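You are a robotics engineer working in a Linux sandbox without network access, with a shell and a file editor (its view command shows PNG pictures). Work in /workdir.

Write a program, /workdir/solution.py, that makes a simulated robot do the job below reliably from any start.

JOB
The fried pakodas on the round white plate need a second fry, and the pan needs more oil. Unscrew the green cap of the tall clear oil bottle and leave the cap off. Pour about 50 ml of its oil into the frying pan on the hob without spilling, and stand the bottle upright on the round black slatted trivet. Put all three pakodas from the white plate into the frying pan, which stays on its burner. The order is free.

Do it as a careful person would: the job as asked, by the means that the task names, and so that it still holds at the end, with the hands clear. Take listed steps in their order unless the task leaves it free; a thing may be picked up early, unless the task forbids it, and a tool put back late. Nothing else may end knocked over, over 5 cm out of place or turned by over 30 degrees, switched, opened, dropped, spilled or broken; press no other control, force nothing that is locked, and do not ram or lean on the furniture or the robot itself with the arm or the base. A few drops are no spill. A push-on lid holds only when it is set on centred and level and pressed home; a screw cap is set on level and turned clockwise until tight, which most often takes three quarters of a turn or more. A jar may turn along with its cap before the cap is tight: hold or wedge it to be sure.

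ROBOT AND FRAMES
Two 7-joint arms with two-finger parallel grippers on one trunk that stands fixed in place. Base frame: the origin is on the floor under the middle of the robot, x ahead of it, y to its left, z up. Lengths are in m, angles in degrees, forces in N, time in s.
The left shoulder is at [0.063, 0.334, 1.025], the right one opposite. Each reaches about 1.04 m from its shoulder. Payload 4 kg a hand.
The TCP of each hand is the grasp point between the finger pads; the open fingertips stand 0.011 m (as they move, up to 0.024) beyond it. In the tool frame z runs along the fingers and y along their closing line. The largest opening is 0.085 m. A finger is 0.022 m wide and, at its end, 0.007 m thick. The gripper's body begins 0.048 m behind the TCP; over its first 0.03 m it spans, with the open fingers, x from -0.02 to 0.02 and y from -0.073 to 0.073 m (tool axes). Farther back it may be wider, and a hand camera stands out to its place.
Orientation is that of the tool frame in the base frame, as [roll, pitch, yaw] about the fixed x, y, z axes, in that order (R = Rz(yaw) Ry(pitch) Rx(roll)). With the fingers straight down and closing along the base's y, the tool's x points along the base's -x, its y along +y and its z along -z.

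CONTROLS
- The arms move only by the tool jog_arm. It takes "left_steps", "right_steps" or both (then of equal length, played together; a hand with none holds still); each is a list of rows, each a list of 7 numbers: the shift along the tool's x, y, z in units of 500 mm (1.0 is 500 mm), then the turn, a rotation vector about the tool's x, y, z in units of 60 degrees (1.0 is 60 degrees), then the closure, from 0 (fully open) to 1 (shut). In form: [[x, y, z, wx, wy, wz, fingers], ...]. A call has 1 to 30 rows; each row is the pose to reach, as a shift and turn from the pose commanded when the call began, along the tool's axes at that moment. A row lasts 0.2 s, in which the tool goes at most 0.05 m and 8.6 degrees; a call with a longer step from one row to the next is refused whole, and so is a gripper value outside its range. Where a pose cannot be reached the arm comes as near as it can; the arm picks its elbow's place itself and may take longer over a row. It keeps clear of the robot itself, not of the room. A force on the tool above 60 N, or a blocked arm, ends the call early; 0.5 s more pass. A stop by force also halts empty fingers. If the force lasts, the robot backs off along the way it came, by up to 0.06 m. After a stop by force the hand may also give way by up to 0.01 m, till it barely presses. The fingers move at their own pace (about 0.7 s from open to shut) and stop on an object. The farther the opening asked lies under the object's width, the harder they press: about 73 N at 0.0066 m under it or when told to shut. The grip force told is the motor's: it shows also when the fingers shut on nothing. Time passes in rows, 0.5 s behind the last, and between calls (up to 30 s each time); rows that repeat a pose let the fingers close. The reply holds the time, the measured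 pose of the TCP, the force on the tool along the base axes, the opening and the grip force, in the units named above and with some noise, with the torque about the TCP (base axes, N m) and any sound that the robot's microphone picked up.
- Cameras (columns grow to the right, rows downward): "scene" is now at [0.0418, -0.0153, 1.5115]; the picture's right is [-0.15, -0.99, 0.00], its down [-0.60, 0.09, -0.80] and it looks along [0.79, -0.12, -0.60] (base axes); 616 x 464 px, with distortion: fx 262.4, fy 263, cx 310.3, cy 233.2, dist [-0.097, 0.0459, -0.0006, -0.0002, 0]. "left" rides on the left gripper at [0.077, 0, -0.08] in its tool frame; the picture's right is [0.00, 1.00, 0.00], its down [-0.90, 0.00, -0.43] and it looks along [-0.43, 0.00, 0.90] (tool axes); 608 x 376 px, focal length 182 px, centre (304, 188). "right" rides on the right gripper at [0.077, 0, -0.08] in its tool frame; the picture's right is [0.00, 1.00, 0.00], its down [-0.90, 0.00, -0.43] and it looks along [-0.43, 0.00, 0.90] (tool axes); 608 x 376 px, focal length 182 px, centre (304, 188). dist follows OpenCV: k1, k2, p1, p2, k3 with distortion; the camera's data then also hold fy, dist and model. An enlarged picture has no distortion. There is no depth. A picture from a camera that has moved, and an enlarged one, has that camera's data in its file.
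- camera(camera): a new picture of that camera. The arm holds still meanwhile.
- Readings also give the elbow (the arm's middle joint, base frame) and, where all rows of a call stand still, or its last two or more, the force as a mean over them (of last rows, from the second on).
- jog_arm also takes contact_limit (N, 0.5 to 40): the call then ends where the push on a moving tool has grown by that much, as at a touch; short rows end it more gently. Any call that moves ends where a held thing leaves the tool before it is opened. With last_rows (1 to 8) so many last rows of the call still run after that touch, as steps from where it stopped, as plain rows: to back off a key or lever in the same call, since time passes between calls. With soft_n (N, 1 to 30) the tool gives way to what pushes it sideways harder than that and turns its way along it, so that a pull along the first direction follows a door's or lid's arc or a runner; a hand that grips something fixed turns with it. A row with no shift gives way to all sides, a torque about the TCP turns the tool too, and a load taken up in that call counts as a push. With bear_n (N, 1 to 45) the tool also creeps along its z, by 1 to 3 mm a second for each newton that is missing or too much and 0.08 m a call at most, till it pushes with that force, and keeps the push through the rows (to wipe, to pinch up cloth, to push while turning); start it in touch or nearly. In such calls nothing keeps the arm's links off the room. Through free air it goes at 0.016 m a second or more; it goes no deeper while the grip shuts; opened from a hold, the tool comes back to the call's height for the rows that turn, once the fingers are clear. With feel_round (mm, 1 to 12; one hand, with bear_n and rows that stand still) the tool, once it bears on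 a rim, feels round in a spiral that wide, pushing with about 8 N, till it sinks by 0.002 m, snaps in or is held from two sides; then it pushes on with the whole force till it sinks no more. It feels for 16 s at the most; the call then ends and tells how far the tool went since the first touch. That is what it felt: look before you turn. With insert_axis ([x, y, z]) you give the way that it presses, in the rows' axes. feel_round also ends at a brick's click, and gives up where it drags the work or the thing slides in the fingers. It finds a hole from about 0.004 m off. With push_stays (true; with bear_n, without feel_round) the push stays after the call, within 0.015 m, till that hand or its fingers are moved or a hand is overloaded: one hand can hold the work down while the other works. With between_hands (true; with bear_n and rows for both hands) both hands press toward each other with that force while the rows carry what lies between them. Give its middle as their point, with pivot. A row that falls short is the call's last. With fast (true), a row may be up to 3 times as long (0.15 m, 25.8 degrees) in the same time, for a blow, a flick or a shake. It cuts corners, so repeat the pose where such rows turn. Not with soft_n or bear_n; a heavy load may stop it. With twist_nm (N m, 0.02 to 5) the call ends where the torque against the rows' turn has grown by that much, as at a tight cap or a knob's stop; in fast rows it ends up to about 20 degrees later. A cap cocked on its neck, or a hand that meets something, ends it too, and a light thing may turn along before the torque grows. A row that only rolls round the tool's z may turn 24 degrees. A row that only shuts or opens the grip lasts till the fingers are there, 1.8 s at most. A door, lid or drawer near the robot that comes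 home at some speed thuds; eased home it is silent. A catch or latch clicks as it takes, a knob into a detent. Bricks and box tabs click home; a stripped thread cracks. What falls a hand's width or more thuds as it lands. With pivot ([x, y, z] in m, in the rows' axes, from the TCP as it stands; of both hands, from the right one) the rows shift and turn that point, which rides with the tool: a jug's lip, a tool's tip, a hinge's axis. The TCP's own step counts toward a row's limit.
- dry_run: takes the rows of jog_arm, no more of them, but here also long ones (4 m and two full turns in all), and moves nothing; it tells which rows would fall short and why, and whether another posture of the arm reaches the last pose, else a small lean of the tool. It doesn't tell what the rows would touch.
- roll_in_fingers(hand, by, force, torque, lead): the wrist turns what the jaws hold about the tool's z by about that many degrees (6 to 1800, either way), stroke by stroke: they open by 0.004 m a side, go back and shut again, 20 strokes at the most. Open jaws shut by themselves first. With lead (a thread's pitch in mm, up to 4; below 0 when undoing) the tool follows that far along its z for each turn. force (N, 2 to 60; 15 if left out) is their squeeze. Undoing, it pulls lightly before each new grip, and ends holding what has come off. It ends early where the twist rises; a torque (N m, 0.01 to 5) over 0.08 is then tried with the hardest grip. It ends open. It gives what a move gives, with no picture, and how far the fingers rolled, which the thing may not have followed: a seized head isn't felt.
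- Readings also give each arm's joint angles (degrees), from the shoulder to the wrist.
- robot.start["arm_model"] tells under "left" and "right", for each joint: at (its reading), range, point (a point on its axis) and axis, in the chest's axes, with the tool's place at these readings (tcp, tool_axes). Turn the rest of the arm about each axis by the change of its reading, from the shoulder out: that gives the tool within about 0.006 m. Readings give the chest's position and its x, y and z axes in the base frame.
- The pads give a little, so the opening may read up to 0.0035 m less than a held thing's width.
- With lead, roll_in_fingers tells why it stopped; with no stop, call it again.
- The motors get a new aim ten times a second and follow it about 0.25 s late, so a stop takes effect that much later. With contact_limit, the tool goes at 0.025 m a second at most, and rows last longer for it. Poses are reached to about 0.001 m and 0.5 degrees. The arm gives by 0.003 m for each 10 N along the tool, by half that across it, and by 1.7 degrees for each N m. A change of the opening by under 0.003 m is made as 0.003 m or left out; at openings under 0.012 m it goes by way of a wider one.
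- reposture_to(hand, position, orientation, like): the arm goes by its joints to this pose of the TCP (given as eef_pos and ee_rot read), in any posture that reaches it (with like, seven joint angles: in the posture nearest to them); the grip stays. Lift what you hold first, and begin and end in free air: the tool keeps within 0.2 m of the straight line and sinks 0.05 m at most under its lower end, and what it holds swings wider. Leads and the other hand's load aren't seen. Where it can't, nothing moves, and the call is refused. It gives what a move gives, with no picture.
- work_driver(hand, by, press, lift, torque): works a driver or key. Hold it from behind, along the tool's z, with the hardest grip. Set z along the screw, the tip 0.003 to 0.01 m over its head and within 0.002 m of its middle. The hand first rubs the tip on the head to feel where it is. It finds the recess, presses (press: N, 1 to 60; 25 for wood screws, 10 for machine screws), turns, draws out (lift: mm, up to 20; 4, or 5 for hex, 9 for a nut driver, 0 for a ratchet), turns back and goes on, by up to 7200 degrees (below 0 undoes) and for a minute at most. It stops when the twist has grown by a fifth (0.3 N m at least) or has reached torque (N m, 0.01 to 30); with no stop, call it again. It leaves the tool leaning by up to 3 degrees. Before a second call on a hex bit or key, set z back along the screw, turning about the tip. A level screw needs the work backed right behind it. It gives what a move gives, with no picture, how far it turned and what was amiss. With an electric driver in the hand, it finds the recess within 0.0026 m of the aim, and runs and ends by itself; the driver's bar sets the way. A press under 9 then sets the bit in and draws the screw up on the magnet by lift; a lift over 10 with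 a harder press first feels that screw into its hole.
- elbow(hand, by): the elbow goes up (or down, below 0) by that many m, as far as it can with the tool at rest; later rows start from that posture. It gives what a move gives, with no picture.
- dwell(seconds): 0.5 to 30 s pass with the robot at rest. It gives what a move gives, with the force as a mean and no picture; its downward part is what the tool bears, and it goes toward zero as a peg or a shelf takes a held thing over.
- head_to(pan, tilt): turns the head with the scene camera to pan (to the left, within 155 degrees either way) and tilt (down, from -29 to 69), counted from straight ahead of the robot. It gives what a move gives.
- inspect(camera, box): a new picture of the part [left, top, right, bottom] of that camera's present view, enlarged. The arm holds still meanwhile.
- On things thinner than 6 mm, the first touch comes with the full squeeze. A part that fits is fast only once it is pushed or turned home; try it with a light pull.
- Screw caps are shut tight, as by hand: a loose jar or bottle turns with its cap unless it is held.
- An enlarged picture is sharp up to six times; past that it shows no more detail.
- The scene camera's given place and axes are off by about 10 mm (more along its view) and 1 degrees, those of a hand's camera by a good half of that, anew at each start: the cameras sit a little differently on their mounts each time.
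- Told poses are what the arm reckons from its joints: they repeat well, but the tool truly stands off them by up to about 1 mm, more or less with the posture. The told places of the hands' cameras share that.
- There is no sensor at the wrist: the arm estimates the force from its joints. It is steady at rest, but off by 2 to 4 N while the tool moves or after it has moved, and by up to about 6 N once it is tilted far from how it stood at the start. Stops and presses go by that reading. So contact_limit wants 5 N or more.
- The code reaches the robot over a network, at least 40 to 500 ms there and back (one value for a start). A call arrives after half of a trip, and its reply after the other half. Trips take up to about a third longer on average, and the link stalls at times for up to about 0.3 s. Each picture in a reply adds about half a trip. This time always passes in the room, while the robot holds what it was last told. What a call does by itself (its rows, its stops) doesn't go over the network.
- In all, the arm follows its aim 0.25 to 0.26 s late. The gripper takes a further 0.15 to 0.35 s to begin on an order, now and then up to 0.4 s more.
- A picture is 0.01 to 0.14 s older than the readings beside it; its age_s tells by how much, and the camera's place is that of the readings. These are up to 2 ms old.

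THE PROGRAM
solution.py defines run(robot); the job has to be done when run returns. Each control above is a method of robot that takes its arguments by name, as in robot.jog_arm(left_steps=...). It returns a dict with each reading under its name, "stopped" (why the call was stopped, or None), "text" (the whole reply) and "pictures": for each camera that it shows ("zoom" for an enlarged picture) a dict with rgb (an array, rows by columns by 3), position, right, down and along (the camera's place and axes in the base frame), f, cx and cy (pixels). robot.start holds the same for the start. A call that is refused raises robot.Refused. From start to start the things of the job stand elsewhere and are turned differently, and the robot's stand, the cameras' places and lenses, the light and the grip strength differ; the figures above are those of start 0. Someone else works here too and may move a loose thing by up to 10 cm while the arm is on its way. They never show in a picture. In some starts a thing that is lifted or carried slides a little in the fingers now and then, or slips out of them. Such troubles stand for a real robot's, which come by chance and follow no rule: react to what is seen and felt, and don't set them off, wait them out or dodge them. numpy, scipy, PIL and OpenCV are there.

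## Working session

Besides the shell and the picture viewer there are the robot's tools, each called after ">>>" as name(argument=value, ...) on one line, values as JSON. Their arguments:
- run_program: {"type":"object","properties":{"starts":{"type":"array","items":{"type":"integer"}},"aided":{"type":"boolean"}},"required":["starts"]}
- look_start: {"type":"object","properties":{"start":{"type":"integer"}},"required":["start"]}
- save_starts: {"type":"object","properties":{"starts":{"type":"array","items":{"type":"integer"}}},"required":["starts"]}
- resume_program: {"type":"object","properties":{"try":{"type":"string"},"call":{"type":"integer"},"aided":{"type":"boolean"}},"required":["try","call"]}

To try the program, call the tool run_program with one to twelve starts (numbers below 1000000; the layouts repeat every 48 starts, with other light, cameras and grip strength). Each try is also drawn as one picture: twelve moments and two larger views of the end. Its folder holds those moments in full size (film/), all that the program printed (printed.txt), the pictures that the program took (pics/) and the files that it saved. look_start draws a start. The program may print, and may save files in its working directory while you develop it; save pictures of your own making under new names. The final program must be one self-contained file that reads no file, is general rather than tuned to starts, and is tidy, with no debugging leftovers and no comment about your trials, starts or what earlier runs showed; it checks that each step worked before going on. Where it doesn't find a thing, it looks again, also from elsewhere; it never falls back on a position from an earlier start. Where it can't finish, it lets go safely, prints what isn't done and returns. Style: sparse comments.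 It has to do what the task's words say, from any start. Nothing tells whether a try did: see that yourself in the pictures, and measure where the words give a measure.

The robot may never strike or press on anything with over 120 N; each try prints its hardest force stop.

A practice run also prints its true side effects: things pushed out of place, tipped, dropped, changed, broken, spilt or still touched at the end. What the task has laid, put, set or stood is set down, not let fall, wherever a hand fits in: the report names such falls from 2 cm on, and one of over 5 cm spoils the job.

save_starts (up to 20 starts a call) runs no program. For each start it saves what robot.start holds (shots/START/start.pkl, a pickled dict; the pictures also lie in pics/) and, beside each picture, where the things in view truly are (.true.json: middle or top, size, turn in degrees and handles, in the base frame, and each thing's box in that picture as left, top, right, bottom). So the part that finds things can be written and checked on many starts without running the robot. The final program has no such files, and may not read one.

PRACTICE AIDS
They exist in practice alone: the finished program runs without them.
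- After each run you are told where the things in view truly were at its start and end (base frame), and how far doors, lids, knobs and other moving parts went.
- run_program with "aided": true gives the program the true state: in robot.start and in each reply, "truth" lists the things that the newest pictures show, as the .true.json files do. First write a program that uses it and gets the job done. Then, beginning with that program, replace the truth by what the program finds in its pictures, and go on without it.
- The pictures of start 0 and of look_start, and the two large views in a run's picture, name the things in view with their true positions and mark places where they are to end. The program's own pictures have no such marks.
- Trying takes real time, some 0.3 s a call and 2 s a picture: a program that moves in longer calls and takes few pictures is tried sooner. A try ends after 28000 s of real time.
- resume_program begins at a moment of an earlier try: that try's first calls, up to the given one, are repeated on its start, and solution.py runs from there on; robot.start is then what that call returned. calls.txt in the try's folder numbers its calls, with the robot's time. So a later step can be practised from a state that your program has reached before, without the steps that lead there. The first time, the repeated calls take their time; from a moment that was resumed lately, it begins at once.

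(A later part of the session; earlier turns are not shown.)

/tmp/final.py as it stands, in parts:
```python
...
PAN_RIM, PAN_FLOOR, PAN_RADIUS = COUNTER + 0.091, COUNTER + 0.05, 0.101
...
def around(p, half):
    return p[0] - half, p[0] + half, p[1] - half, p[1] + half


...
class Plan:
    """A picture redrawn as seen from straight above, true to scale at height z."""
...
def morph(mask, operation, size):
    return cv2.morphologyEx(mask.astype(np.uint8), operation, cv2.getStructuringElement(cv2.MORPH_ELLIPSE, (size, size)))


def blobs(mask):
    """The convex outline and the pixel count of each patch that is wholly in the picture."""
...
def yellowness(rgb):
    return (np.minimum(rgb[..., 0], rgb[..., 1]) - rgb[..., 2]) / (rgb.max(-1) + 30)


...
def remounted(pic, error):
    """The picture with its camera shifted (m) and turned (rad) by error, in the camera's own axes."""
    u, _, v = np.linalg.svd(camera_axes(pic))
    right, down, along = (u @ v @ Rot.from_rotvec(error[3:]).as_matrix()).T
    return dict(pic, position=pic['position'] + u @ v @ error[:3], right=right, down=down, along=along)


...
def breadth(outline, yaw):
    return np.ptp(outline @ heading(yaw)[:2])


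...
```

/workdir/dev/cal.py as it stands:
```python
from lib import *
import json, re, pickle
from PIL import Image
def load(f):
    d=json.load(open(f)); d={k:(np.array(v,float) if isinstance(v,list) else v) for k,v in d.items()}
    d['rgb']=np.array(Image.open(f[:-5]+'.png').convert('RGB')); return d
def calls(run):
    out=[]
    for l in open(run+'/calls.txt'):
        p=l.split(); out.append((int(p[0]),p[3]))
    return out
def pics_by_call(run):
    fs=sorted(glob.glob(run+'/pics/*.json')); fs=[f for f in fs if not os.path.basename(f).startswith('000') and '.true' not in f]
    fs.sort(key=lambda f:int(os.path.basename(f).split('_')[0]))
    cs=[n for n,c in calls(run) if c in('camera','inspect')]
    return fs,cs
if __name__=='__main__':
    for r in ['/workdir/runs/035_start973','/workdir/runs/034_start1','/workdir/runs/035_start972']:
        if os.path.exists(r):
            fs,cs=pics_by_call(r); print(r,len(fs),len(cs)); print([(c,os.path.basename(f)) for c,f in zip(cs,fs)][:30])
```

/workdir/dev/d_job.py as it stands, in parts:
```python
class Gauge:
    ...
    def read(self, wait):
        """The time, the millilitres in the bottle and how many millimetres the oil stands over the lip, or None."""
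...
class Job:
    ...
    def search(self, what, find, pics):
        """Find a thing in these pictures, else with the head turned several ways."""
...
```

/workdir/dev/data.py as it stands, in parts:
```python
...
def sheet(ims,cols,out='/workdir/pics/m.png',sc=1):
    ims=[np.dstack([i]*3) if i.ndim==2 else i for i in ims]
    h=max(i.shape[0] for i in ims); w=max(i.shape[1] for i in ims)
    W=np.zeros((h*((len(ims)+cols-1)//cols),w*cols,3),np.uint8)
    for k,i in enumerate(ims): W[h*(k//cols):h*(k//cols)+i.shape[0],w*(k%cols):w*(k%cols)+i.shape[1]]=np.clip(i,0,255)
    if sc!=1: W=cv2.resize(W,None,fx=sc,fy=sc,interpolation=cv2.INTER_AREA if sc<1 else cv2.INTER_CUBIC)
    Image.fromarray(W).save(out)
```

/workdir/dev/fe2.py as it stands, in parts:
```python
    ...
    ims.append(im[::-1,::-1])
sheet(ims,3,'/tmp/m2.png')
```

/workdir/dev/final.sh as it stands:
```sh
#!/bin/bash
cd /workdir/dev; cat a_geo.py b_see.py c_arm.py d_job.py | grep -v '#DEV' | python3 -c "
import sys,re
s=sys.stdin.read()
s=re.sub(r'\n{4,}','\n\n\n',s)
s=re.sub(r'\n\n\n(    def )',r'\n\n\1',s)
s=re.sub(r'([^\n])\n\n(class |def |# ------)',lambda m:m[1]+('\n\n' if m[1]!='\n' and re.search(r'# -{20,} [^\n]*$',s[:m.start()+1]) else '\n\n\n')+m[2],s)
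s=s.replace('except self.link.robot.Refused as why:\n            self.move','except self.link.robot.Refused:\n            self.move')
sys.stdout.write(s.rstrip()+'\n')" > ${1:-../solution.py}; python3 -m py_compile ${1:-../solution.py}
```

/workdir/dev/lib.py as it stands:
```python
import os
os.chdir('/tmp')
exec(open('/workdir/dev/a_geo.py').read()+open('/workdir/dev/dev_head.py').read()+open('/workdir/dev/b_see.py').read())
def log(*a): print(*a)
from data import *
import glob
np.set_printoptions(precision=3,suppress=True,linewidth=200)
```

>>> run_program(starts=[972,973,979,980,982,983,985,987,988,989,991,992])

```text
start 972: the program ran to its end; ended at 563 s after 371 calls; force stops 0; side effects: none; picture: runs/036_start972/film.png
truly, at the start (base frame, m): sunflower oil bottle middle [0.581, -0.372, 1.006], turned 30.0 degrees; frying pan middle [0.854, -0.076, 0.948], turned -114.0 degrees; trivet top [0.515, 0.004, 0.888], turned 90.0 degrees; pakoda middle [0.535, 0.32, 0.889], turned -90.0 degrees; pakoda middle [0.535, 0.24, 0.888], turned -90.0 degrees; pakoda middle [0.6, 0.28, 0.889], turned -90.0 degrees; lid middle [0.581, -0.372, 1.137], turned 30.0 degrees; trivet middle [0.515, 0.004, 0.879], turned 90.0 degrees
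truly, at the end (base frame, m): sunflower oil bottle middle [0.512, 0.0, 1.024], turned 19.0 degrees; frying pan middle [0.854, -0.076, 0.948], turned -114.0 degrees; trivet top [0.515, 0.004, 0.888], turned 90.0 degrees; pakoda middle [0.859, 0.015, 0.933], turned -13.0 degrees; pakoda middle [0.915, 0.021, 0.932], turned -13.0 degrees; pakoda middle [0.901, -0.035, 0.932], turned -21.0 degrees; trivet middle [0.515, 0.004, 0.879], turned 90.0 degrees; side plate middle [0.56, 0.28, 0.88], turned -90.0 degrees; lid middle [0.511, -0.37, 0.879], turned -154.0 degrees
truly, parts that move: front left knob turns from 0 (shut) to 160 (open) degrees: 160 at the start, 160 to 160 on the way, 160 at the end; back left knob turns from 0 (shut) to 160 (open) degrees: 0 at the start, 0 to 0 on the way, 0 at the end; middle knob turns from 0 (shut) to 160 (open) degrees: 0 at the start, 0 to 0 on the way, 0 at the end; back right knob turns from 0 (shut) to 160 (open) degrees: 0 at the start, 0 to 0 on the way, 0 at the end; top drawer slides from 0 (shut) to 475 (open) mm: 0 at the start, 0 to 0 on the way, 0 at the end; left hob cupboard door turns from 0 (shut) to 108 (open) degrees: 0 at the start, 0 to 0 on the way, 0 at the end; front right knob turns from 0 (shut) to 160 (open) degrees: 0 at the start, 0 to 0 on the way, 0 at the end
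Poured about 49 ml of oil.

start 973: the program ran to its end; ended at 585 s after 417 calls; force stops 0; side effects: none; picture: runs/036_start973/film.png
truly, at the start (base frame, m): sunflower oil bottle middle [0.548, -0.32, 1.006], turned -29.0 degrees; frying pan middle [0.804, -0.076, 0.948], turned -114.0 degrees; trivet top [0.44, 0.055, 0.888], turned -97.0 degrees; pakoda middle [0.485, 0.32, 0.889], turned -90.0 degrees; pakoda middle [0.485, 0.24, 0.888], turned -90.0 degrees; pakoda middle [0.55, 0.28, 0.889], turned -90.0 degrees; lid middle [0.548, -0.32, 1.137], turned -29.0 degrees; trivet middle [0.44, 0.055, 0.879], turned -97.0 degrees; side plate middle [0.51, 0.28, 0.88], turned -90.0 degrees
truly, at the end (base frame, m): sunflower oil bottle middle [0.438, 0.057, 1.024], turned -79.0 degrees; frying pan middle [0.804, -0.076, 0.948], turned -114.0 degrees; trivet top [0.44, 0.055, 0.888], turned -97.0 degrees; pakoda middle [0.807, 0.016, 0.933], turned -17.0 degrees; pakoda middle [0.868, 0.021, 0.932], turned -14.0 degrees; pakoda middle [0.846, -0.035, 0.932], turned -27.0 degrees; side plate middle [0.51, 0.28, 0.88], turned -90.0 degrees; trivet middle [0.44, 0.055, 0.879], turned -97.0 degrees; lid middle [0.509, -0.32, 0.879], turned 152.0 degrees; middle knob middle [0.688, -0.456, 0.904], turned to 0.0 degrees (shut 0.0, open 160.0); back left knob middle [0.688, -0.378, 0.904], turned to 0.0 degrees (shut 0.0, open 160.0); back right knob middle [0.688, -0.534, 0.904], turned to 0.0 degrees (shut 0.0, open 160.0); front left knob middle [0.688, -0.3, 0.904], turned to 160.0 degrees (shut 0.0, open 160.0)
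truly, parts that move: middle knob turns from 0 (shut) to 160 (open) degrees: 0 at the start, 0 to 0 on the way, 0 at the end; back left knob turns from 0 (shut) to 160 (open) degrees: 0 at the start, 0 to 0 on the way, 0 at the end; back right knob turns from 0 (shut) to 160 (open) degrees: 0 at the start, 0 to 0 on the way, 0 at the end; front left knob turns from 0 (shut) to 160 (open) degrees: 160 at the start, 160 to 160 on the way, 160 at the end; front right knob turns from 0 (shut) to 160 (open) degrees: 0 at the start, 0 to 0 on the way, 0 at the end; top drawer slides from 0 (shut) to 475 (open) mm: 0 at the start, 0 to 0 on the way, 0 at the end; left hob cupboard door turns from 0 (shut) to 108 (open) degrees: 0 at the start, 0 to 0 on the way, 0 at the end
Poured about 50 ml of oil.

start 979: the program ran to its end; ended at 590 s after 433 calls; force stops 0; side effects: none; picture: runs/036_start979/film.png
truly, at the start (base frame, m): sunflower oil bottle middle [0.6, -0.233, 1.006], turned -120.0 degrees; frying pan middle [0.854, -0.076, 0.948], turned -114.0 degrees; trivet top [0.484, -0.024, 0.888], turned 84.0 degrees; pakoda middle [0.535, 0.32, 0.889], turned -90.0 degrees; pakoda middle [0.535, 0.24, 0.888], turned -90.0 degrees; pakoda middle [0.6, 0.28, 0.889], turned -90.0 degrees; lid middle [0.6, -0.233, 1.137], turned -120.0 degrees; trivet middle [0.484, -0.024, 0.879], turned 84.0 degrees
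truly, at the end (base frame, m): sunflower oil bottle middle [0.488, -0.023, 1.024], turned -156.0 degrees; frying pan middle [0.854, -0.076, 0.948], turned -114.0 degrees; pakoda middle [0.859, 0.016, 0.933], turned -14.0 degrees; pakoda middle [0.918, 0.022, 0.932], turned -4.0 degrees; pakoda middle [0.899, -0.031, 0.932], turned -20.0 degrees; trivet middle [0.484, -0.024, 0.879], turned 84.0 degrees; side plate middle [0.56, 0.28, 0.88], turned -90.0 degrees; lid middle [0.502, -0.265, 0.879], turned 59.0 degrees
truly, parts that move: front left knob turns from 0 (shut) to 160 (open) degrees: 160 at the start, 160 to 160 on the way, 160 at the end; back left knob turns from 0 (shut) to 160 (open) degrees: 0 at the start, 0 to 0 on the way, 0 at the end; middle knob turns from 0 (shut) to 160 (open) degrees: 0 at the start, 0 to 0 on the way, 0 at the end; back right knob turns from 0 (shut) to 160 (open) degrees: 0 at the start, 0 to 0 on the way, 0 at the end; top drawer slides from 0 (shut) to 475 (open) mm: 0 at the start, 0 to 0 on the way, 0 at the end; left hob cupboard door turns from 0 (shut) to 108 (open) degrees: 0 at the start, 0 to 0 on the way, 0 at the end; front right knob turns from 0 (shut) to 160 (open) degrees: 0 at the start, 0 to 0 on the way, 0 at the end
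Poured about 54 ml of oil.

start 980: the program ran to its end; ended at 617 s after 418 calls; force stops 0; side effects: none; picture: runs/036_start980/film.png
truly, at the start (base frame, m): sunflower oil bottle middle [0.477, -0.258, 1.006], turned -122.0 degrees; frying pan middle [0.854, -0.126, 0.948], turned -114.0 degrees; trivet top [0.555, -0.011, 0.888], turned 17.0 degrees; pakoda middle [0.535, 0.27, 0.889], turned -90.0 degrees; pakoda middle [0.535, 0.19, 0.888], turned -90.0 degrees; pakoda middle [0.6, 0.23, 0.889], turned -90.0 degrees; lid middle [0.477, -0.258, 1.137], turned -122.0 degrees; trivet middle [0.555, -0.011, 0.879], turned 17.0 degrees; side plate middle [0.56, 0.23, 0.88], turned -90.0 degrees
truly, at the end (base frame, m): sunflower oil bottle middle [0.556, -0.011, 1.024], turned -158.0 degrees; frying pan middle [0.854, -0.126, 0.948], turned -114.0 degrees; trivet top [0.555, -0.011, 0.888], turned 17.0 degrees; pakoda middle [0.859, -0.033, 0.933], turned -18.0 degrees; pakoda middle [0.92, -0.03, 0.932], turned -11.0 degrees; side plate middle [0.56, 0.23, 0.88], turned -90.0 degrees; trivet middle [0.555, -0.011, 0.879], turned 17.0 degrees; lid middle [0.475, -0.258, 0.879], turned 59.0 degrees; large burner cap middle [0.876, -0.037, 0.905], turned -90.0 degrees; large burner crown middle [0.876, -0.037, 0.895], turned -90.0 degrees; batter bowl middle [0.83, 0.405, 0.911], turned -90.0 degrees
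truly, parts that move: front left knob turns from 0 (shut) to 160 (open) degrees: 160 at the start, 160 to 160 on the way, 160 at the end; back left knob turns from 0 (shut) to 160 (open) degrees: 0 at the start, 0 to 0 on the way, 0 at the end; middle knob turns from 0 (shut) to 160 (open) degrees: 0 at the start, 0 to 0 on the way, 0 at the end; back right knob turns from 0 (shut) to 160 (open) degrees: 0 at the start, 0 to 0 on the way, 0 at the end; top drawer slides from 0 (shut) to 475 (open) mm: 0 at the start, 0 to 0 on the way, 0 at the end; left hob cupboard door turns from 0 (shut) to 108 (open) degrees: 0 at the start, 0 to 0 on the way, 0 at the end
Poured about 51 ml of oil.

start 982: the program ran to its end; ended at 642 s after 420 calls; force stops 0; side effects: none; picture: runs/036_start982/film.png
truly, at the start (base frame, m): sunflower oil bottle middle [0.566, -0.265, 1.006], turned -39.0 degrees; frying pan middle [0.854, -0.176, 0.948], turned -114.0 degrees; trivet top [0.599, -0.07, 0.888], turned 4.0 degrees; pakoda middle [0.535, 0.22, 0.889], turned -90.0 degrees; pakoda middle [0.535, 0.14, 0.888], turned -90.0 degrees; pakoda middle [0.6, 0.18, 0.889], turned -90.0 degrees; lid middle [0.566, -0.265, 1.137], turned -39.0 degrees; side plate middle [0.56, 0.18, 0.88], turned -90.0 degrees
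truly, at the end (base frame, m): sunflower oil bottle middle [0.599, -0.068, 1.024], turned -71.0 degrees; frying pan middle [0.854, -0.176, 0.948], turned -114.0 degrees; pakoda middle [0.861, -0.081, 0.933], turned -21.0 degrees; pakoda middle [0.929, -0.08, 0.932], turned -4.0 degrees; pakoda middle [0.9, -0.133, 0.932], turned -26.0 degrees; side plate middle [0.56, 0.18, 0.88], turned -90.0 degrees; trivet middle [0.599, -0.07, 0.879], turned 4.0 degrees; lid middle [0.51, -0.259, 0.879], turned 139.0 degrees; large burner cap middle [0.876, -0.087, 0.905], turned -90.0 degrees; large burner crown middle [0.876, -0.087, 0.895], turned -90.0 degrees; batter bowl middle [0.83, 0.355, 0.911], turned -90.0 degrees
truly, parts that move: front left knob turns from 0 (shut) to 160 (open) degrees: 160 at the start, 160 to 160 on the way, 160 at the end; back left knob turns from 0 (shut) to 160 (open) degrees: 0 at the start, 0 to 0 on the way, 0 at the end; middle knob turns from 0 (shut) to 160 (open) degrees: 0 at the start, 0 to 0 on the way, 0 at the end; top drawer slides from 0 (shut) to 475 (open) mm: 0 at the start, 0 to 0 on the way, 0 at the end; left hob cupboard door turns from 0 (shut) to 108 (open) degrees: 0 at the start, 0 to 0 on the way, 0 at the end; back right knob turns from 0 (shut) to 160 (open) degrees: 0 at the start, 0 to 0 on the way, 0 at the end
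Poured about 47 ml of oil.

start 983: the program ran to its end; ended at 611 s after 342 calls; force stops 0; side effects: none; picture: runs/036_start983/film.png
truly, at the start (base frame, m): sunflower oil bottle middle [0.479, -0.41, 1.006], turned -164.0 degrees; frying pan middle [0.804, -0.126, 0.948], turned -114.0 degrees; trivet top [0.467, -0.013, 0.888], turned -44.0 degrees; pakoda middle [0.485, 0.27, 0.889], turned -90.0 degrees; pakoda middle [0.485, 0.19, 0.888], turned -90.0 degrees; pakoda middle [0.55, 0.23, 0.889], turned -90.0 degrees; lid middle [0.479, -0.41, 1.137], turned -164.0 degrees; trivet middle [0.467, -0.013, 0.879], turned -44.0 degrees; side plate middle [0.51, 0.23, 0.88], turned -90.0 degrees
truly, at the end (base frame, m): sunflower oil bottle middle [0.465, -0.013, 1.024], turned -171.0 degrees; frying pan middle [0.804, -0.126, 0.948], turned -114.0 degrees; trivet top [0.467, -0.013, 0.888], turned -44.0 degrees; pakoda middle [0.807, -0.034, 0.933], turned -19.0 degrees; pakoda middle [0.842, -0.086, 0.932], turned -15.0 degrees; pakoda middle [0.876, -0.036, 0.932], turned -58.0 degrees; side plate middle [0.51, 0.23, 0.88], turned -90.0 degrees; trivet middle [0.467, -0.013, 0.879], turned -44.0 degrees; lid middle [0.479, -0.411, 0.879], turned 17.0 degrees; back left knob middle [0.688, -0.428, 0.904], turned to 0.0 degrees (shut 0.0, open 160.0); front left knob middle [0.688, -0.35, 0.904], turned to 160.0 degrees (shut 0.0, open 160.0); middle knob middle [0.688, -0.506, 0.904], turned to 0.0 degrees (shut 0.0, open 160.0); large burner cap middle [0.826, -0.037, 0.905], turned -90.0 degrees; large burner crown middle [0.826, -0.037, 0.895], turned -90.0 degrees
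truly, parts that move: back left knob turns from 0 (shut) to 160 (open) degrees: 0 at the start, 0 to 0 on the way, 0 at the end; front left knob turns from 0 (shut) to 160 (open) degrees: 160 at the start, 160 to 160 on the way, 160 at the end; middle knob turns from 0 (shut) to 160 (open) degrees: 0 at the start, 0 to 0 on the way, 0 at the end; back right knob turns from 0 (shut) to 160 (open) degrees: 0 at the start, 0 to 0 on the way, 0 at the end; top drawer slides from 0 (shut) to 475 (open) mm: 0 at the start, 0 to 0 on the way, 0 at the end; left hob cupboard door turns from 0 (shut) to 108 (open) degrees: 0 at the start, 0 to 0 on the way, 0 at the end; front right knob turns from 0 (shut) to 160 (open) degrees: 0 at the start, 0 to 0 on the way, 0 at the end
Poured about 49 ml of oil.

start 985: the program ran to its end; ended at 528 s after 362 calls; force stops 0; side effects: none; picture: runs/036_start985/film.png
truly, at the start (base frame, m): sunflower oil bottle middle [0.529, -0.461, 1.006], turned -144.0 degrees; frying pan middle [0.804, -0.176, 0.948], turned -114.0 degrees; trivet top [0.553, -0.23, 0.888], turned -178.0 degrees; pakoda middle [0.485, 0.22, 0.889], turned -90.0 degrees; pakoda middle [0.485, 0.14, 0.888], turned -90.0 degrees; pakoda middle [0.55, 0.18, 0.889], turned -90.0 degrees; lid middle [0.529, -0.461, 1.137], turned -144.0 degrees; side plate middle [0.51, 0.18, 0.88], turned -90.0 degrees
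truly, at the end (base frame, m): sunflower oil bottle middle [0.554, -0.231, 1.024], turned -162.0 degrees; frying pan middle [0.804, -0.176, 0.948], turned -114.0 degrees; pakoda middle [0.807, -0.082, 0.933], turned -22.0 degrees; pakoda middle [0.871, -0.084, 0.932], turned -15.0 degrees; pakoda middle [0.846, -0.14, 0.932], turned -63.0 degrees; trivet middle [0.553, -0.23, 0.879], turned -178.0 degrees; side plate middle [0.51, 0.18, 0.88], turned -90.0 degrees; large burner cap middle [0.826, -0.087, 0.905], turned -90.0 degrees; large burner crown middle [0.826, -0.087, 0.895], turned -90.0 degrees; lid middle [0.49, -0.46, 0.879], turned 36.0 degrees; front left knob middle [0.688, -0.4, 0.904], turned to 160.0 degrees (shut 0.0, open 160.0); back left knob middle [0.688, -0.478, 0.904], turned to 0.0 degrees (shut 0.0, open 160.0); middle knob middle [0.688, -0.556, 0.904], turned to 0.0 degrees (shut 0.0, open 160.0)
truly, parts that move: front left knob turns from 0 (shut) to 160 (open) degrees: 160 at the start, 160 to 160 on the way, 160 at the end; back left knob turns from 0 (shut) to 160 (open) degrees: 0 at the start, 0 to 0 on the way, 0 at the end; middle knob turns from 0 (shut) to 160 (open) degrees: 0 at the start, 0 to 0 on the way, 0 at the end; top drawer slides from 0 (shut) to 475 (open) mm: 0 at the start, 0 to 0 on the way, 0 at the end; left hob cupboard door turns from 0 (shut) to 108 (open) degrees: 0 at the start, 0 to 0 on the way, 0 at the end; back right knob turns from 0 (shut) to 160 (open) degrees: 0 at the start, 0 to 0 on the way, 0 at the end; front right knob turns from 0 (shut) to 160 (open) degrees: 0 at the start, 0 to 0 on the way, 0 at the end
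Poured about 49 ml of oil.

start 987: the program ran to its end; ended at 613 s after 414 calls; force stops 0; side effects: none; picture: runs/036_start987/film.png
truly, at the start (base frame, m): sunflower oil bottle middle [0.531, -0.449, 1.006], turned -39.0 degrees; frying pan middle [0.804, -0.126, 0.948], turned -114.0 degrees; trivet top [0.502, -0.249, 0.888], turned -172.0 degrees; pakoda middle [0.485, 0.27, 0.889], turned -90.0 degrees; pakoda middle [0.485, 0.19, 0.888], turned -90.0 degrees; pakoda middle [0.55, 0.23, 0.889], turned -90.0 degrees; side plate middle [0.51, 0.23, 0.88], turned -90.0 degrees; trivet middle [0.502, -0.249, 0.879], turned -172.0 degrees
truly, at the end (base frame, m): sunflower oil bottle middle [0.501, -0.25, 1.024], turned -66.0 degrees; frying pan middle [0.804, -0.126, 0.948], turned -114.0 degrees; pakoda middle [0.81, -0.035, 0.933], turned -20.0 degrees; pakoda middle [0.844, -0.086, 0.932], turned -29.0 degrees; trivet middle [0.502, -0.249, 0.879], turned -172.0 degrees; front left knob middle [0.688, -0.35, 0.904], turned to 160.0 degrees (shut 0.0, open 160.0); lid middle [0.529, -0.449, 0.879], turned 141.0 degrees; side plate middle [0.51, 0.23, 0.88], turned -90.0 degrees; large burner cap middle [0.826, -0.037, 0.905], turned -90.0 degrees; large burner crown middle [0.826, -0.037, 0.895], turned -90.0 degrees; back left knob middle [0.688, -0.428, 0.904], turned to 0.0 degrees (shut 0.0, open 160.0); middle knob middle [0.688, -0.506, 0.904], turned to 0.0 degrees (shut 0.0, open 160.0); back right knob middle [0.688, -0.584, 0.904], turned to 0.0 degrees (shut 0.0, open 160.0)
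truly, parts that move: back left knob turns from 0 (shut) to 160 (open) degrees: 0 at the start, 0 to 0 on the way, 0 at the end; front left knob turns from 0 (shut) to 160 (open) degrees: 160 at the start, 160 to 160 on the way, 160 at the end; middle knob turns from 0 (shut) to 160 (open) degrees: 0 at the start, 0 to 0 on the way, 0 at the end; back right knob turns from 0 (shut) to 160 (open) degrees: 0 at the start, 0 to 0 on the way, 0 at the end; top drawer slides from 0 (shut) to 475 (open) mm: 0 at the start, 0 to 0 on the way, 0 at the end; left hob cupboard door turns from 0 (shut) to 108 (open) degrees: 0 at the start, 0 to 0 on the way, 0 at the end; front right knob turns from 0 (shut) to 160 (open) degrees: 0 at the start, 0 to 0 on the way, 0 at the end
Poured about 50 ml of oil.

start 988: the program ran to its end; ended at 642 s after 383 calls; force stops 0; side effects: none; picture: runs/036_start988/film.png
truly, at the start (base frame, m): sunflower oil bottle middle [0.399, -0.236, 1.006], turned 64.0 degrees; frying pan middle [0.754, -0.076, 0.948], turned -114.0 degrees; trivet top [0.462, -0.038, 0.888], turned -88.0 degrees; pakoda middle [0.435, 0.32, 0.889], turned -90.0 degrees; pakoda middle [0.435, 0.24, 0.888], turned -90.0 degrees; pakoda middle [0.5, 0.28, 0.889], turned -90.0 degrees; lid middle [0.399, -0.236, 1.137], turned 64.0 degrees; trivet middle [0.462, -0.038, 0.879], turned -88.0 degrees; side plate middle [0.46, 0.28, 0.88], turned -90.0 degrees
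truly, at the end (base frame, m): sunflower oil bottle middle [0.463, -0.038, 1.024], turned 102.0 degrees; frying pan middle [0.754, -0.076, 0.948], turned -114.0 degrees; pakoda middle [0.759, 0.009, 0.933], turned 150.0 degrees; pakoda middle [0.82, 0.017, 0.932], turned -18.0 degrees; pakoda middle [0.793, -0.037, 0.932], turned -28.0 degrees; trivet middle [0.462, -0.038, 0.879], turned -88.0 degrees; side plate middle [0.46, 0.28, 0.88], turned -90.0 degrees; large burner cap middle [0.776, 0.013, 0.905], turned -90.0 degrees; lid middle [0.4, -0.237, 0.879], turned -115.0 degrees; large burner crown middle [0.776, 0.013, 0.895], turned -90.0 degrees; middle knob middle [0.638, -0.456, 0.904], turned to 0.0 degrees (shut 0.0, open 160.0); back left knob middle [0.638, -0.378, 0.904], turned to 0.0 degrees (shut 0.0, open 160.0); back right knob middle [0.638, -0.534, 0.904], turned to 0.0 degrees (shut 0.0, open 160.0); front left knob middle [0.638, -0.3, 0.904], turned to 160.0 degrees (shut 0.0, open 160.0); front right knob middle [0.638, -0.612, 0.904], turned to 0.0 degrees (shut 0.0, open 160.0)
truly, parts that move: middle knob turns from 0 (shut) to 160 (open) degrees: 0 at the start, 0 to 0 on the way, 0 at the end; back left knob turns from 0 (shut) to 160 (open) degrees: 0 at the start, 0 to 0 on the way, 0 at the end; back right knob turns from 0 (shut) to 160 (open) degrees: 0 at the start, 0 to 0 on the way, 0 at the end; front left knob turns from 0 (shut) to 160 (open) degrees: 160 at the start, 160 to 160 on the way, 160 at the end; front right knob turns from 0 (shut) to 160 (open) degrees: 0 at the start, 0 to 0 on the way, 0 at the end; top drawer slides from 0 (shut) to 475 (open) mm: 0 at the start, 0 to 0 on the way, 0 at the end; left hob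 cupboard door turns from 0 (shut) to 108 (open) degrees: 0 at the start, 0 to 0 on the way, 0 at the end
Poured about 51 ml of oil.

start 989: the program ran to its end; ended at 550 s after 398 calls; force stops 0; side effects: none; picture: runs/036_start989/film.png
truly, at the start (base frame, m): sunflower oil bottle middle [0.536, -0.293, 1.006], turned -97.0 degrees; frying pan middle [0.854, -0.126, 0.948], turned -114.0 degrees; trivet top [0.561, -0.043, 0.888], turned 10.0 degrees; pakoda middle [0.535, 0.27, 0.889], turned -90.0 degrees; pakoda middle [0.535, 0.19, 0.888], turned -90.0 degrees; pakoda middle [0.6, 0.23, 0.889], turned -90.0 degrees; lid middle [0.536, -0.293, 1.137], turned -97.0 degrees; side plate middle [0.56, 0.23, 0.88], turned -90.0 degrees
truly, at the end (base frame, m): sunflower oil bottle middle [0.56, -0.042, 1.024], turned -75.0 degrees; frying pan middle [0.854, -0.126, 0.948], turned -114.0 degrees; pakoda middle [0.86, -0.034, 0.933], turned -17.0 degrees; pakoda middle [0.916, -0.032, 0.932], turned -12.0 degrees; pakoda middle [0.898, -0.088, 0.932], turned -33.0 degrees; trivet middle [0.561, -0.043, 0.879], turned 10.0 degrees; side plate middle [0.56, 0.23, 0.88], turned -90.0 degrees; lid middle [0.537, -0.291, 0.879], turned 83.0 degrees; large burner cap middle [0.876, -0.037, 0.905], turned -90.0 degrees; large burner crown middle [0.876, -0.037, 0.895], turned -90.0 degrees
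truly, parts that move: front left knob turns from 0 (shut) to 160 (open) degrees: 160 at the start, 160 to 160 on the way, 160 at the end; back left knob turns from 0 (shut) to 160 (open) degrees: 0 at the start, 0 to 0 on the way, 0 at the end; middle knob turns from 0 (shut) to 160 (open) degrees: 0 at the start, 0 to 0 on the way, 0 at the end; back right knob turns from 0 (shut) to 160 (open) degrees: 0 at the start, 0 to 0 on the way, 0 at the end; top drawer slides from 0 (shut) to 475 (open) mm: 0 at the start, 0 to 0 on the way, 0 at the end; left hob cupboard door turns from 0 (shut) to 108 (open) degrees: 0 at the start, 0 to 0 on the way, 0 at the end; front right knob turns from 0 (shut) to 160 (open) degrees: 0 at the start, 0 to 0 on the way, 0 at the end
Poured about 49 ml of oil.

start 991: the program ran to its end; ended at 606 s after 390 calls; force stops 0; side effects: none; picture: runs/036_start991/film.png
truly, at the start (base frame, m): sunflower oil bottle middle [0.513, -0.238, 1.006], turned -144.0 degrees; frying pan middle [0.754, -0.126, 0.948], turned -114.0 degrees; trivet top [0.499, -0.009, 0.888], turned -128.0 degrees; pakoda middle [0.435, 0.27, 0.889], turned -90.0 degrees; pakoda middle [0.435, 0.19, 0.888], turned -90.0 degrees; pakoda middle [0.5, 0.23, 0.889], turned -90.0 degrees; lid middle [0.513, -0.238, 1.137], turned -144.0 degrees; side plate middle [0.46, 0.23, 0.88], turned -90.0 degrees; trivet middle [0.499, -0.009, 0.879], turned -128.0 degrees
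truly, at the end (base frame, m): sunflower oil bottle middle [0.498, -0.009, 1.024], turned -162.0 degrees; frying pan middle [0.754, -0.126, 0.948], turned -114.0 degrees; pakoda middle [0.76, -0.032, 0.933], turned -23.0 degrees; pakoda middle [0.822, -0.032, 0.932], turned -20.0 degrees; pakoda middle [0.794, -0.086, 0.932], turned -32.0 degrees; side plate middle [0.46, 0.23, 0.88], turned -90.0 degrees; trivet middle [0.499, -0.009, 0.879], turned -128.0 degrees; large burner cap middle [0.776, -0.037, 0.905], turned -90.0 degrees; back left knob middle [0.638, -0.428, 0.904], turned to 0.0 degrees (shut 0.0, open 160.0); large burner crown middle [0.776, -0.037, 0.895], turned -90.0 degrees; front left knob middle [0.638, -0.35, 0.904], turned to 160.0 degrees (shut 0.0, open 160.0); middle knob middle [0.638, -0.506, 0.904], turned to 0.0 degrees (shut 0.0, open 160.0); lid middle [0.512, -0.239, 0.879], turned 37.0 degrees; batter bowl middle [0.73, 0.405, 0.911], turned -90.0 degrees; back right knob middle [0.638, -0.584, 0.904], turned to 0.0 degrees (shut 0.0, open 160.0)
truly, parts that move: back left knob turns from 0 (shut) to 160 (open) degrees: 0 at the start, 0 to 0 on the way, 0 at the end; front left knob turns from 0 (shut) to 160 (open) degrees: 160 at the start, 160 to 160 on the way, 160 at the end; middle knob turns from 0 (shut) to 160 (open) degrees: 0 at the start, 0 to 0 on the way, 0 at the end; back right knob turns from 0 (shut) to 160 (open) degrees: 0 at the start, 0 to 0 on the way, 0 at the end; top drawer slides from 0 (shut) to 475 (open) mm: 0 at the start, 0 to 0 on the way, 0 at the end; left hob cupboard door turns from 0 (shut) to 108 (open) degrees: 0 at the start, 0 to 0 on the way, 0 at the end; front right knob turns from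 0 (shut) to 160 (open) degrees: 0 at the start, 0 to 0 on the way, 0 at the end
Poured about 50 ml of oil.

start 992: the program ran to its end; ended at 617 s after 370 calls; force stops 0; side effects: none; picture: runs/036_start992/film.png
truly, at the start (base frame, m): sunflower oil bottle middle [0.446, -0.529, 1.006], turned -157.0 degrees; frying pan middle [0.754, -0.176, 0.948], turned -114.0 degrees; trivet top [0.483, -0.219, 0.888], turned -64.0 degrees; pakoda middle [0.435, 0.22, 0.889], turned -90.0 degrees; pakoda middle [0.435, 0.14, 0.888], turned -90.0 degrees; pakoda middle [0.5, 0.18, 0.889], turned -90.0 degrees; lid middle [0.446, -0.529, 1.137], turned -157.0 degrees; side plate middle [0.46, 0.18, 0.88], turned -90.0 degrees; trivet middle [0.483, -0.219, 0.879], turned -64.0 degrees
truly, at the end (base frame, m): sunflower oil bottle middle [0.484, -0.22, 1.024], turned -160.0 degrees; frying pan middle [0.754, -0.176, 0.948], turned -114.0 degrees; pakoda middle [0.759, -0.081, 0.933], turned -25.0 degrees; pakoda middle [0.783, -0.133, 0.932], turned -22.0 degrees; pakoda middle [0.824, -0.088, 0.932], turned -64.0 degrees; trivet middle [0.483, -0.219, 0.879], turned -64.0 degrees; side plate middle [0.459, 0.179, 0.88], turned -91.0 degrees; lid middle [0.447, -0.53, 0.879], turned 23.0 degrees; large burner cap middle [0.776, -0.087, 0.905], turned -90.0 degrees; large burner crown middle [0.776, -0.087, 0.895], turned -90.0 degrees; back left knob middle [0.638, -0.478, 0.904], turned to 0.0 degrees (shut 0.0, open 160.0); front left knob middle [0.638, -0.4, 0.904], turned to 160.0 degrees (shut 0.0, open 160.0); middle knob middle [0.638, -0.556, 0.904], turned to 0.0 degrees (shut 0.0, open 160.0); back right knob middle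 [0.638, -0.634, 0.904], turned to 0.0 degrees (shut 0.0, open 160.0)
truly, parts that move: front left knob turns from 0 (shut) to 160 (open) degrees: 160 at the start, 160 to 160 on the way, 160 at the end; back left knob turns from 0 (shut) to 160 (open) degrees: 0 at the start, 0 to 0 on the way, 0 at the end; middle knob turns from 0 (shut) to 160 (open) degrees: 0 at the start, 0 to 0 on the way, 0 at the end; back right knob turns from 0 (shut) to 160 (open) degrees: 0 at the start, 0 to 0 on the way, 0 at the end; top drawer slides from 0 (shut) to 475 (open) mm: 0 at the start, 0 to 0 on the way, 0 at the end; left hob cupboard door turns from 0 (shut) to 108 (open) degrees: 0 at the start, 0 to 0 on the way, 0 at the end; front right knob turns from 0 (shut) to 160 (open) degrees: 0 at the start, 0 to 0 on the way, 0 at the end
Poured about 51 ml of oil.
```

```bash
cd /workdir/dev; cat > an36.py <<'EOF'
import re,glob,sys,numpy as np
for r in sorted(glob.glob('/workdir/runs/%s_*'%sys.argv[1])):
    L=open(r+'/log.txt').read()
    v=lambda s:np.array(s.split(),float)
    caps=[v(x) for x in re.findall(r'\]  cap \[(.*?)\]',L)][:3]
    ce=np.linalg.norm(caps[2]-(caps[0]+caps[1])/2)*1000
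    pe=[np.linalg.norm(v(a)-v(b))*1000 for a,b in re.findall(r'lump yaw.*?\[(.*?)\]\n.*?sight \[(.*?)\]',L)]
    inpan=re.findall(r'in pan (.*)',L)[-1].count('array')
    seats=[float(x) for x in re.findall(r'seat \[.*\] ([\d.-]+)',L)]
    slip=re.findall(r'stood \[(.*?)\] \[(.*?)\]',L)
    print(r[-4:].strip('t'),'cap %.0f pak %.0f'%(ce,np.median(pe)),'picks',L.count('lump yaw'),'none',L.count('None\n'),'pass',L.count('PASS'),'inpan',inpan,'grips',L.count('cap grip'),'facing',L.count('facing'),'lab %.2f'%min(float(x) for x in re.findall(r'label \[.*\] ([\d.-]+)',L)),'seat %.2f'%min(seats),'nolevel',L.count('no level'),'rise %.2f'%min(float(x) for x in re.findall(r'rise ([\d.]+)',L)),'poured',re.findall(r'POURED ([\d.]+)',L),'stood',[(v(a)[2].round(1),v(b).round().tolist()) for a,b in slip],'stops',L.count('! jog'),'ref',L.count('refused'))
EOF
python3 an36.py 036; cat > pans.py <<'EOF'
from cal import *
import sys
ims=[]
for r in sorted(glob.glob('/workdir/runs/%s_*'%sys.argv[1])):
    fs,cs=pics_by_call(r)
    z=[f for f in fs if 'zoom' in f]
    # last zoom taken before the right hand's second series of pictures
    k=[i for i,f in enumerate(fs) if 'right' in f and i>7][0]
    f=[f for f in fs[:k] if 'zoom' in f][-1]
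    im=load(f)['rgb'].copy(); cv2.putText(im,r.split('start')[1],(10,40),0,1.3,(255,255,0),3); ims.append(im)
sheet(ims,4,'/tmp/m2.png',0.5)
EOF
python3 pans.py 036
```

```text
972 cap 2 pak 2 picks 4 none 6 pass 11 inpan 2 grips 2 facing 2 lab 0.67 seat 0.69 nolevel 0 rise 0.33 poured ['49.0'] stood [(np.float64(0.6), [1.0, 0.0, -0.0, 0.0])] stops 3 ref 0
973 cap 1 pak 2 picks 3 none 7 pass 15 inpan 3 grips 2 facing 2 lab 0.70 seat 0.66 nolevel 0 rise 0.33 poured ['45.7', '50.0'] stood [(np.float64(1.0), [0.0, 0.0, 0.0, -0.0])] stops 3 ref 0
979 cap 0 pak 1 picks 3 none 5 pass 14 inpan 2 grips 2 facing 2 lab 0.67 seat 0.58 nolevel 0 rise 0.29 poured ['42.2', '53.5'] stood [(np.float64(0.1), [-4.0, 0.0, -0.0, 1.0])] stops 3 ref 0
980 cap 1 pak 1 picks 3 none 5 pass 18 inpan 3 grips 1 facing 2 lab 0.64 seat 0.57 nolevel 0 rise 0.32 poured ['44.3', '51.2'] stood [(np.float64(0.3), [0.0, 0.0, 0.0, -0.0])] stops 2 ref 0
982 cap 1 pak 2 picks 3 none 5 pass 22 inpan 3 grips 2 facing 2 lab 0.68 seat 0.59 nolevel 0 rise 0.31 poured ['42.3', '47.3'] stood [(np.float64(-0.3), [1.0, 0.0, -0.0, 0.0])] stops 5 ref 0
983 cap 0 pak 1 picks 4 none 7 pass 14 inpan 3 grips 1 facing 2 lab 0.64 seat 0.59 nolevel 0 rise 0.26 poured ['49.4'] stood [(np.float64(-0.4), [0.0, 0.0, -0.0, 0.0])] stops 2 ref 0
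985 cap 1 pak 0 picks 3 none 5 pass 11 inpan 2 grips 2 facing 2 lab 0.68 seat 0.63 nolevel 0 rise 0.34 poured ['49.3'] stood [(np.float64(0.9), [-0.0, 0.0, 0.0, -0.0])] stops 3 ref 0
987 cap 1 pak 0 picks 3 none 6 pass 20 inpan 2 grips 1 facing 2 lab 0.66 seat 0.57 nolevel 0 rise 0.35 poured ['45.5', '50.5'] stood [(np.float64(1.0), [1.0, 0.0, -1.0, 0.0])] stops 3 ref 0
988 cap 1 pak 1 picks 3 none 5 pass 20 inpan 3 grips 1 facing 2 lab 0.68 seat 0.62 nolevel 0 rise 0.27 poured ['51.0'] stood [(np.float64(0.6), [1.0, 0.0, 0.0, -0.0])] stops 4 ref 0
989 cap 1 pak 1 picks 3 none 5 pass 13 inpan 3 grips 1 facing 2 lab 0.71 seat 0.46 nolevel 0 rise 0.33 poured ['44.6', '48.6'] stood [(np.float64(-0.2), [-18.0, 0.0, -2.0, 2.0])] stops 2 ref 0
991 cap 2 pak 0 picks 3 none 6 pass 14 inpan 2 grips 1 facing 2 lab 0.69 seat 0.63 nolevel 0 rise 0.36 poured ['46.3', '49.8'] stood [(np.float64(0.5), [0.0, 0.0, -0.0, 0.0])] stops 2 ref 0
992 cap 1 pak 0 picks 4 none 7 pass 15 inpan 3 grips 1 facing 2 lab 0.68 seat 0.64 nolevel 0 rise 0.26 poured ['51.4'] stood [(np.float64(-0.1), [0.0, 0.0, -0.0, 0.0])] stops 3 ref 0
```

View /tmp/m2.png

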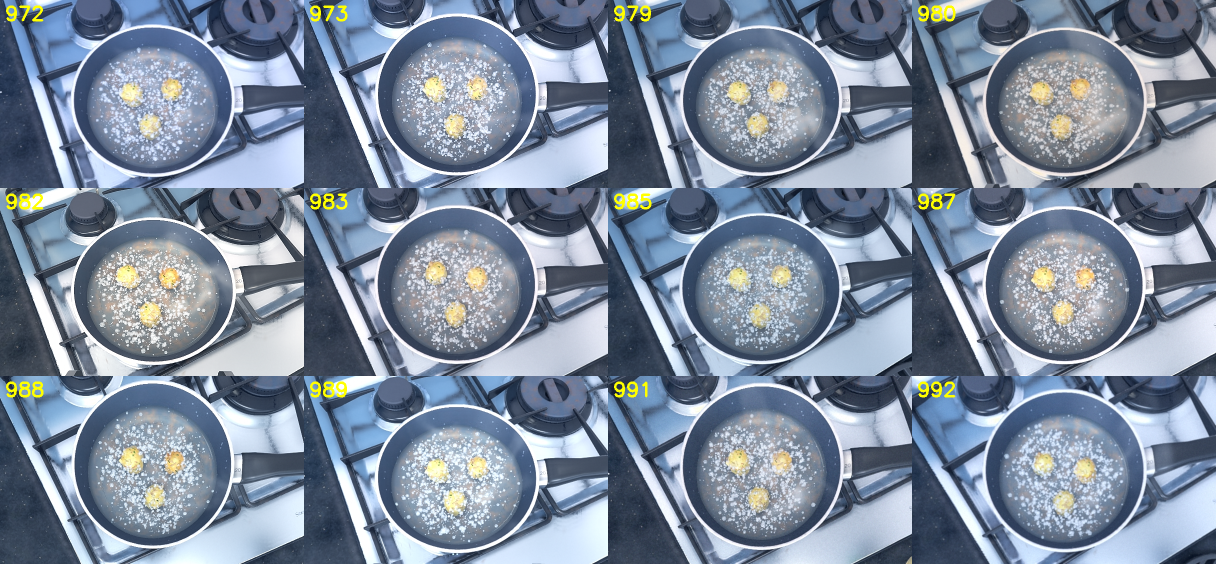

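```bash
cd /workdir/dev; mkdir -p old/036 && cp a_geo.py b_see.py c_arm.py d_job.py old/036/; ./final.sh /tmp/final.py; cat > lint.py <<'EOF'
import ast,re,sys,collections
s=open(sys.argv[1]).read(); t=ast.parse(s)
loads=collections.Counter(n.id for n in ast.walk(t) if isinstance(n,ast.Name) and isinstance(n.ctx,ast.Load))
attrs=collections.Counter(n.attr for n in ast.walk(t) if isinstance(n,ast.Attribute) and isinstance(n.ctx,ast.Load))
for n in t.body:
    if isinstance(n,(ast.Import,ast.ImportFrom)):
        for a in n.names:
            if not loads[a.asname or a.name]: print('unused import',a.name)
    if isinstance(n,ast.Assign):
        for x in ast.walk(n):
            if isinstance(x,ast.Name) and isinstance(x.ctx,ast.Store) and not loads[x.id]: print('unused const',x.id)
for n in ast.walk(t):
    if isinstance(n,ast.FunctionDef):
        if not loads[n.name] and not attrs[n.name] and n.name not in('run','__init__'): print('unused def',n.name)
        L={x.id for x in ast.walk(n) if isinstance(x,ast.Name) and isinstance(x.ctx,ast.Load)}
        for x in ast.walk(n):
            if isinstance(x,ast.Name) and isinstance(x.ctx,ast.Store) and x.id not in L and x.id!='_': print('unused local',n.name,x.id)
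            if isinstance(x,ast.ExceptHandler) and x.name and x.name not in L: print('unused exc',n.name)
        for a in n.args.args:
            if a.arg not in L and a.arg!='self': print('unused arg',n.name,a.arg)
    if isinstance(n,ast.Attribute) and isinstance(n.ctx,ast.Store) and not attrs[n.attr]: print('unused attr',n.attr)
for i,l in enumerate(s.split('\n')):
    if len(l)>125: print('long',i+1,len(l))
    if re.search(r'\blog\(|DEV|truth|check\(|open\(',l) and 'np.log' not in l: print('left',i+1,l)
EOF
python3 lint.py /tmp/final.py; grep -n "#" /tmp/final.py | cut -c1-150; grep -n -B3 -A3 "# -----" /tmp/final.py | cut -c1-80 | head -70
```

```text
unused const X
long 542 127
long 892 128
left 922     def fit_to_open(self, p):
left 975             if arm.axes[2, 2] < -0.999 and self.fit_to_open(self.cap):
15:# Heights and sizes (m)
28:# The left hand holds the bottle this far above its foot and past its axis
31:# Where to search: x from, x to, y from, y to
40:# ---------------------------------------------------------------- geometry
156:# ---------------------------------------------------------------- pictures
265:# ---------------------------------------------------------------- hand camera mounts
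315:# ---------------------------------------------------------------- finding things
423:    # In a tipped bottle the oil bends the view of the label's lower half.
485:# ---------------------------------------------------------------- the robot
601:                # Too small a change to be carried out; it keeps the gripper from shutting anew on what spreads it.
670:# ---------------------------------------------------------------- the job
678:# The opening that holds the bottle without crushing it (m), and the least grip force that means a hold of it (N)
681:# The grip force wanted on a pakoda (N), and how it grows as the fingers are set closer (N/m)
684:# The oil to pour as the gauge reads it (ml), and how far it rises over the lip for each degree of tilt (mm)
749:    # -- pakodas
801:        # Seen from straight above with the hand turned both ways, the camera's own offset cancels.
894:    # -- getting hold of the bottle
1028:        # The hand is to lean when it pours, so that its camera looks at the oil from a little above.
1044:    # -- the cap
1089:    # -- pouring
1136:            # The oil is measured before and after at the same tilts, where none runs.
1196:    # -- the trivet
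1252:    # -- giving up
37-    pass
38-
39-
40:# ---------------------------------------------------------------- geometry
41-
42-def unit(v):
43-    v = np.asarray(v, float)
--
153-        return None
154-
155-
156:# ---------------------------------------------------------------- pictures
157-
158-def project(pic, points):
159-    d = np.asarray(points, float) - pic['position']
--
262-    return (g - np.maximum(r, 0.2 * r + 0.8 * b)) / (g + 20)
263-
264-
265:# ---------------------------------------------------------------- hand came
266-
267-def camera_axes(pic):
268-    return np.column_stack([pic['right'], pic['down'], pic['along']])
--
312-    return x * likely
313-
314-
315:# ---------------------------------------------------------------- finding t
316-
317-def find_trivet(pic, area=WORKTOP, least=0.55):
318-    plan = Plan(pic, TRIVET_TOP, area)
--
482-    return points[::2, ::2].reshape(-1, 3), room[::2, ::2].ravel()
483-
484-
485:# ---------------------------------------------------------------- the robot
486-
487-class Link:
488-    def __init__(self, robot):
--
667-        return None
668-
669-
670:# ---------------------------------------------------------------- the job
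671-
672-LEFT_POST, RIGHT_POST = np.array([0.45, 0.25, 1.16]), np.array([0.42, -0.42,
673-SIDE_POST = np.array([0.5, 0.0, 1.08])
```

```bash
cd /workdir/dev; cat > inpan.py <<'EOF'
from cal import *
import re
C=[]
for r in sorted(glob.glob('/workdir/runs/03[56]_*')):
    L=open(r+'/log.txt').read(); fs,cs=pics_by_call(r); by=dict(zip(cs,fs))
    mt=np.array(re.search(r'left mount \[(.*)\]',L)[1].split(),float)/1000
    for k,m in enumerate(re.finditer(r'\[(\d+) [\d.]+\]  pan \[(.*)\]\n\[\d+ [\d.]+\] in pan',L)):
        C.append((r[-3:],k+1,remounted(load(by[int(m[1])]),mt),np.array(m[2].split(),float)))
def fp(pic,z,area,thr,close,op,blur=1.2,dbg=None):
    plan = Plan(pic, z, area, 0.001)
    gold = (yellowness(cv2.GaussianBlur(plan.rgb, (0, 0), blur)) > thr) & (plan.grey > 70)
    gold = morph(morph(gold, cv2.MORPH_CLOSE, close), cv2.MORPH_OPEN, op)
    if dbg is not None: dbg+= [plan.rgb,gold*255]
    nearest_core = cv2.distanceTransformWithLabels(1 - morph(gold, cv2.MORPH_ERODE, 25), cv2.DIST_L2, 3)[1]
    found = []
    for outline, filled in blobs(gold & (morph(nearest_core, cv2.MORPH_GRADIENT, 3) == 0)):
        outline = outline[:, ::-1] - 0.5
        widths = [breadth(outline, yaw) for yaw in range(0, 180, 15)]
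        if 20 < min(widths) and max(widths) < 60 and filled > 0.55 * min(widths) * max(widths):
            found.append(1)
    return found
for P in [(0.09,7,13),(0.06,7,13),(0.05,7,13),(0.03,7,13),(0.06,9,13),(0.09,11,13)]:
    e=[len(fp(p,PAN_FLOOR+0.016,around(pan,0.11),*P))-k for s,k,p,pan in C]
    print(P,len(e),sum(x<0 for x in e),sum(x>0 for x in e))
ims=[]
for s,k,p,pan in C:
    d=[]
    if len(fp(p,PAN_FLOOR+0.016,around(pan,0.11),0.09,7,13,dbg=d))!=k: ims+=d
sheet(ims[:16],8,'/tmp/m2.png',0.7)
EOF
python3 inpan.py
```

```text
(0.09, 7, 13) 68 5 0
(0.06, 7, 13) 68 7 0
(0.05, 7, 13) 68 6 0
(0.03, 7, 13) 68 4 1
(0.06, 9, 13) 68 8 0
(0.09, 11, 13) 68 6 0
```

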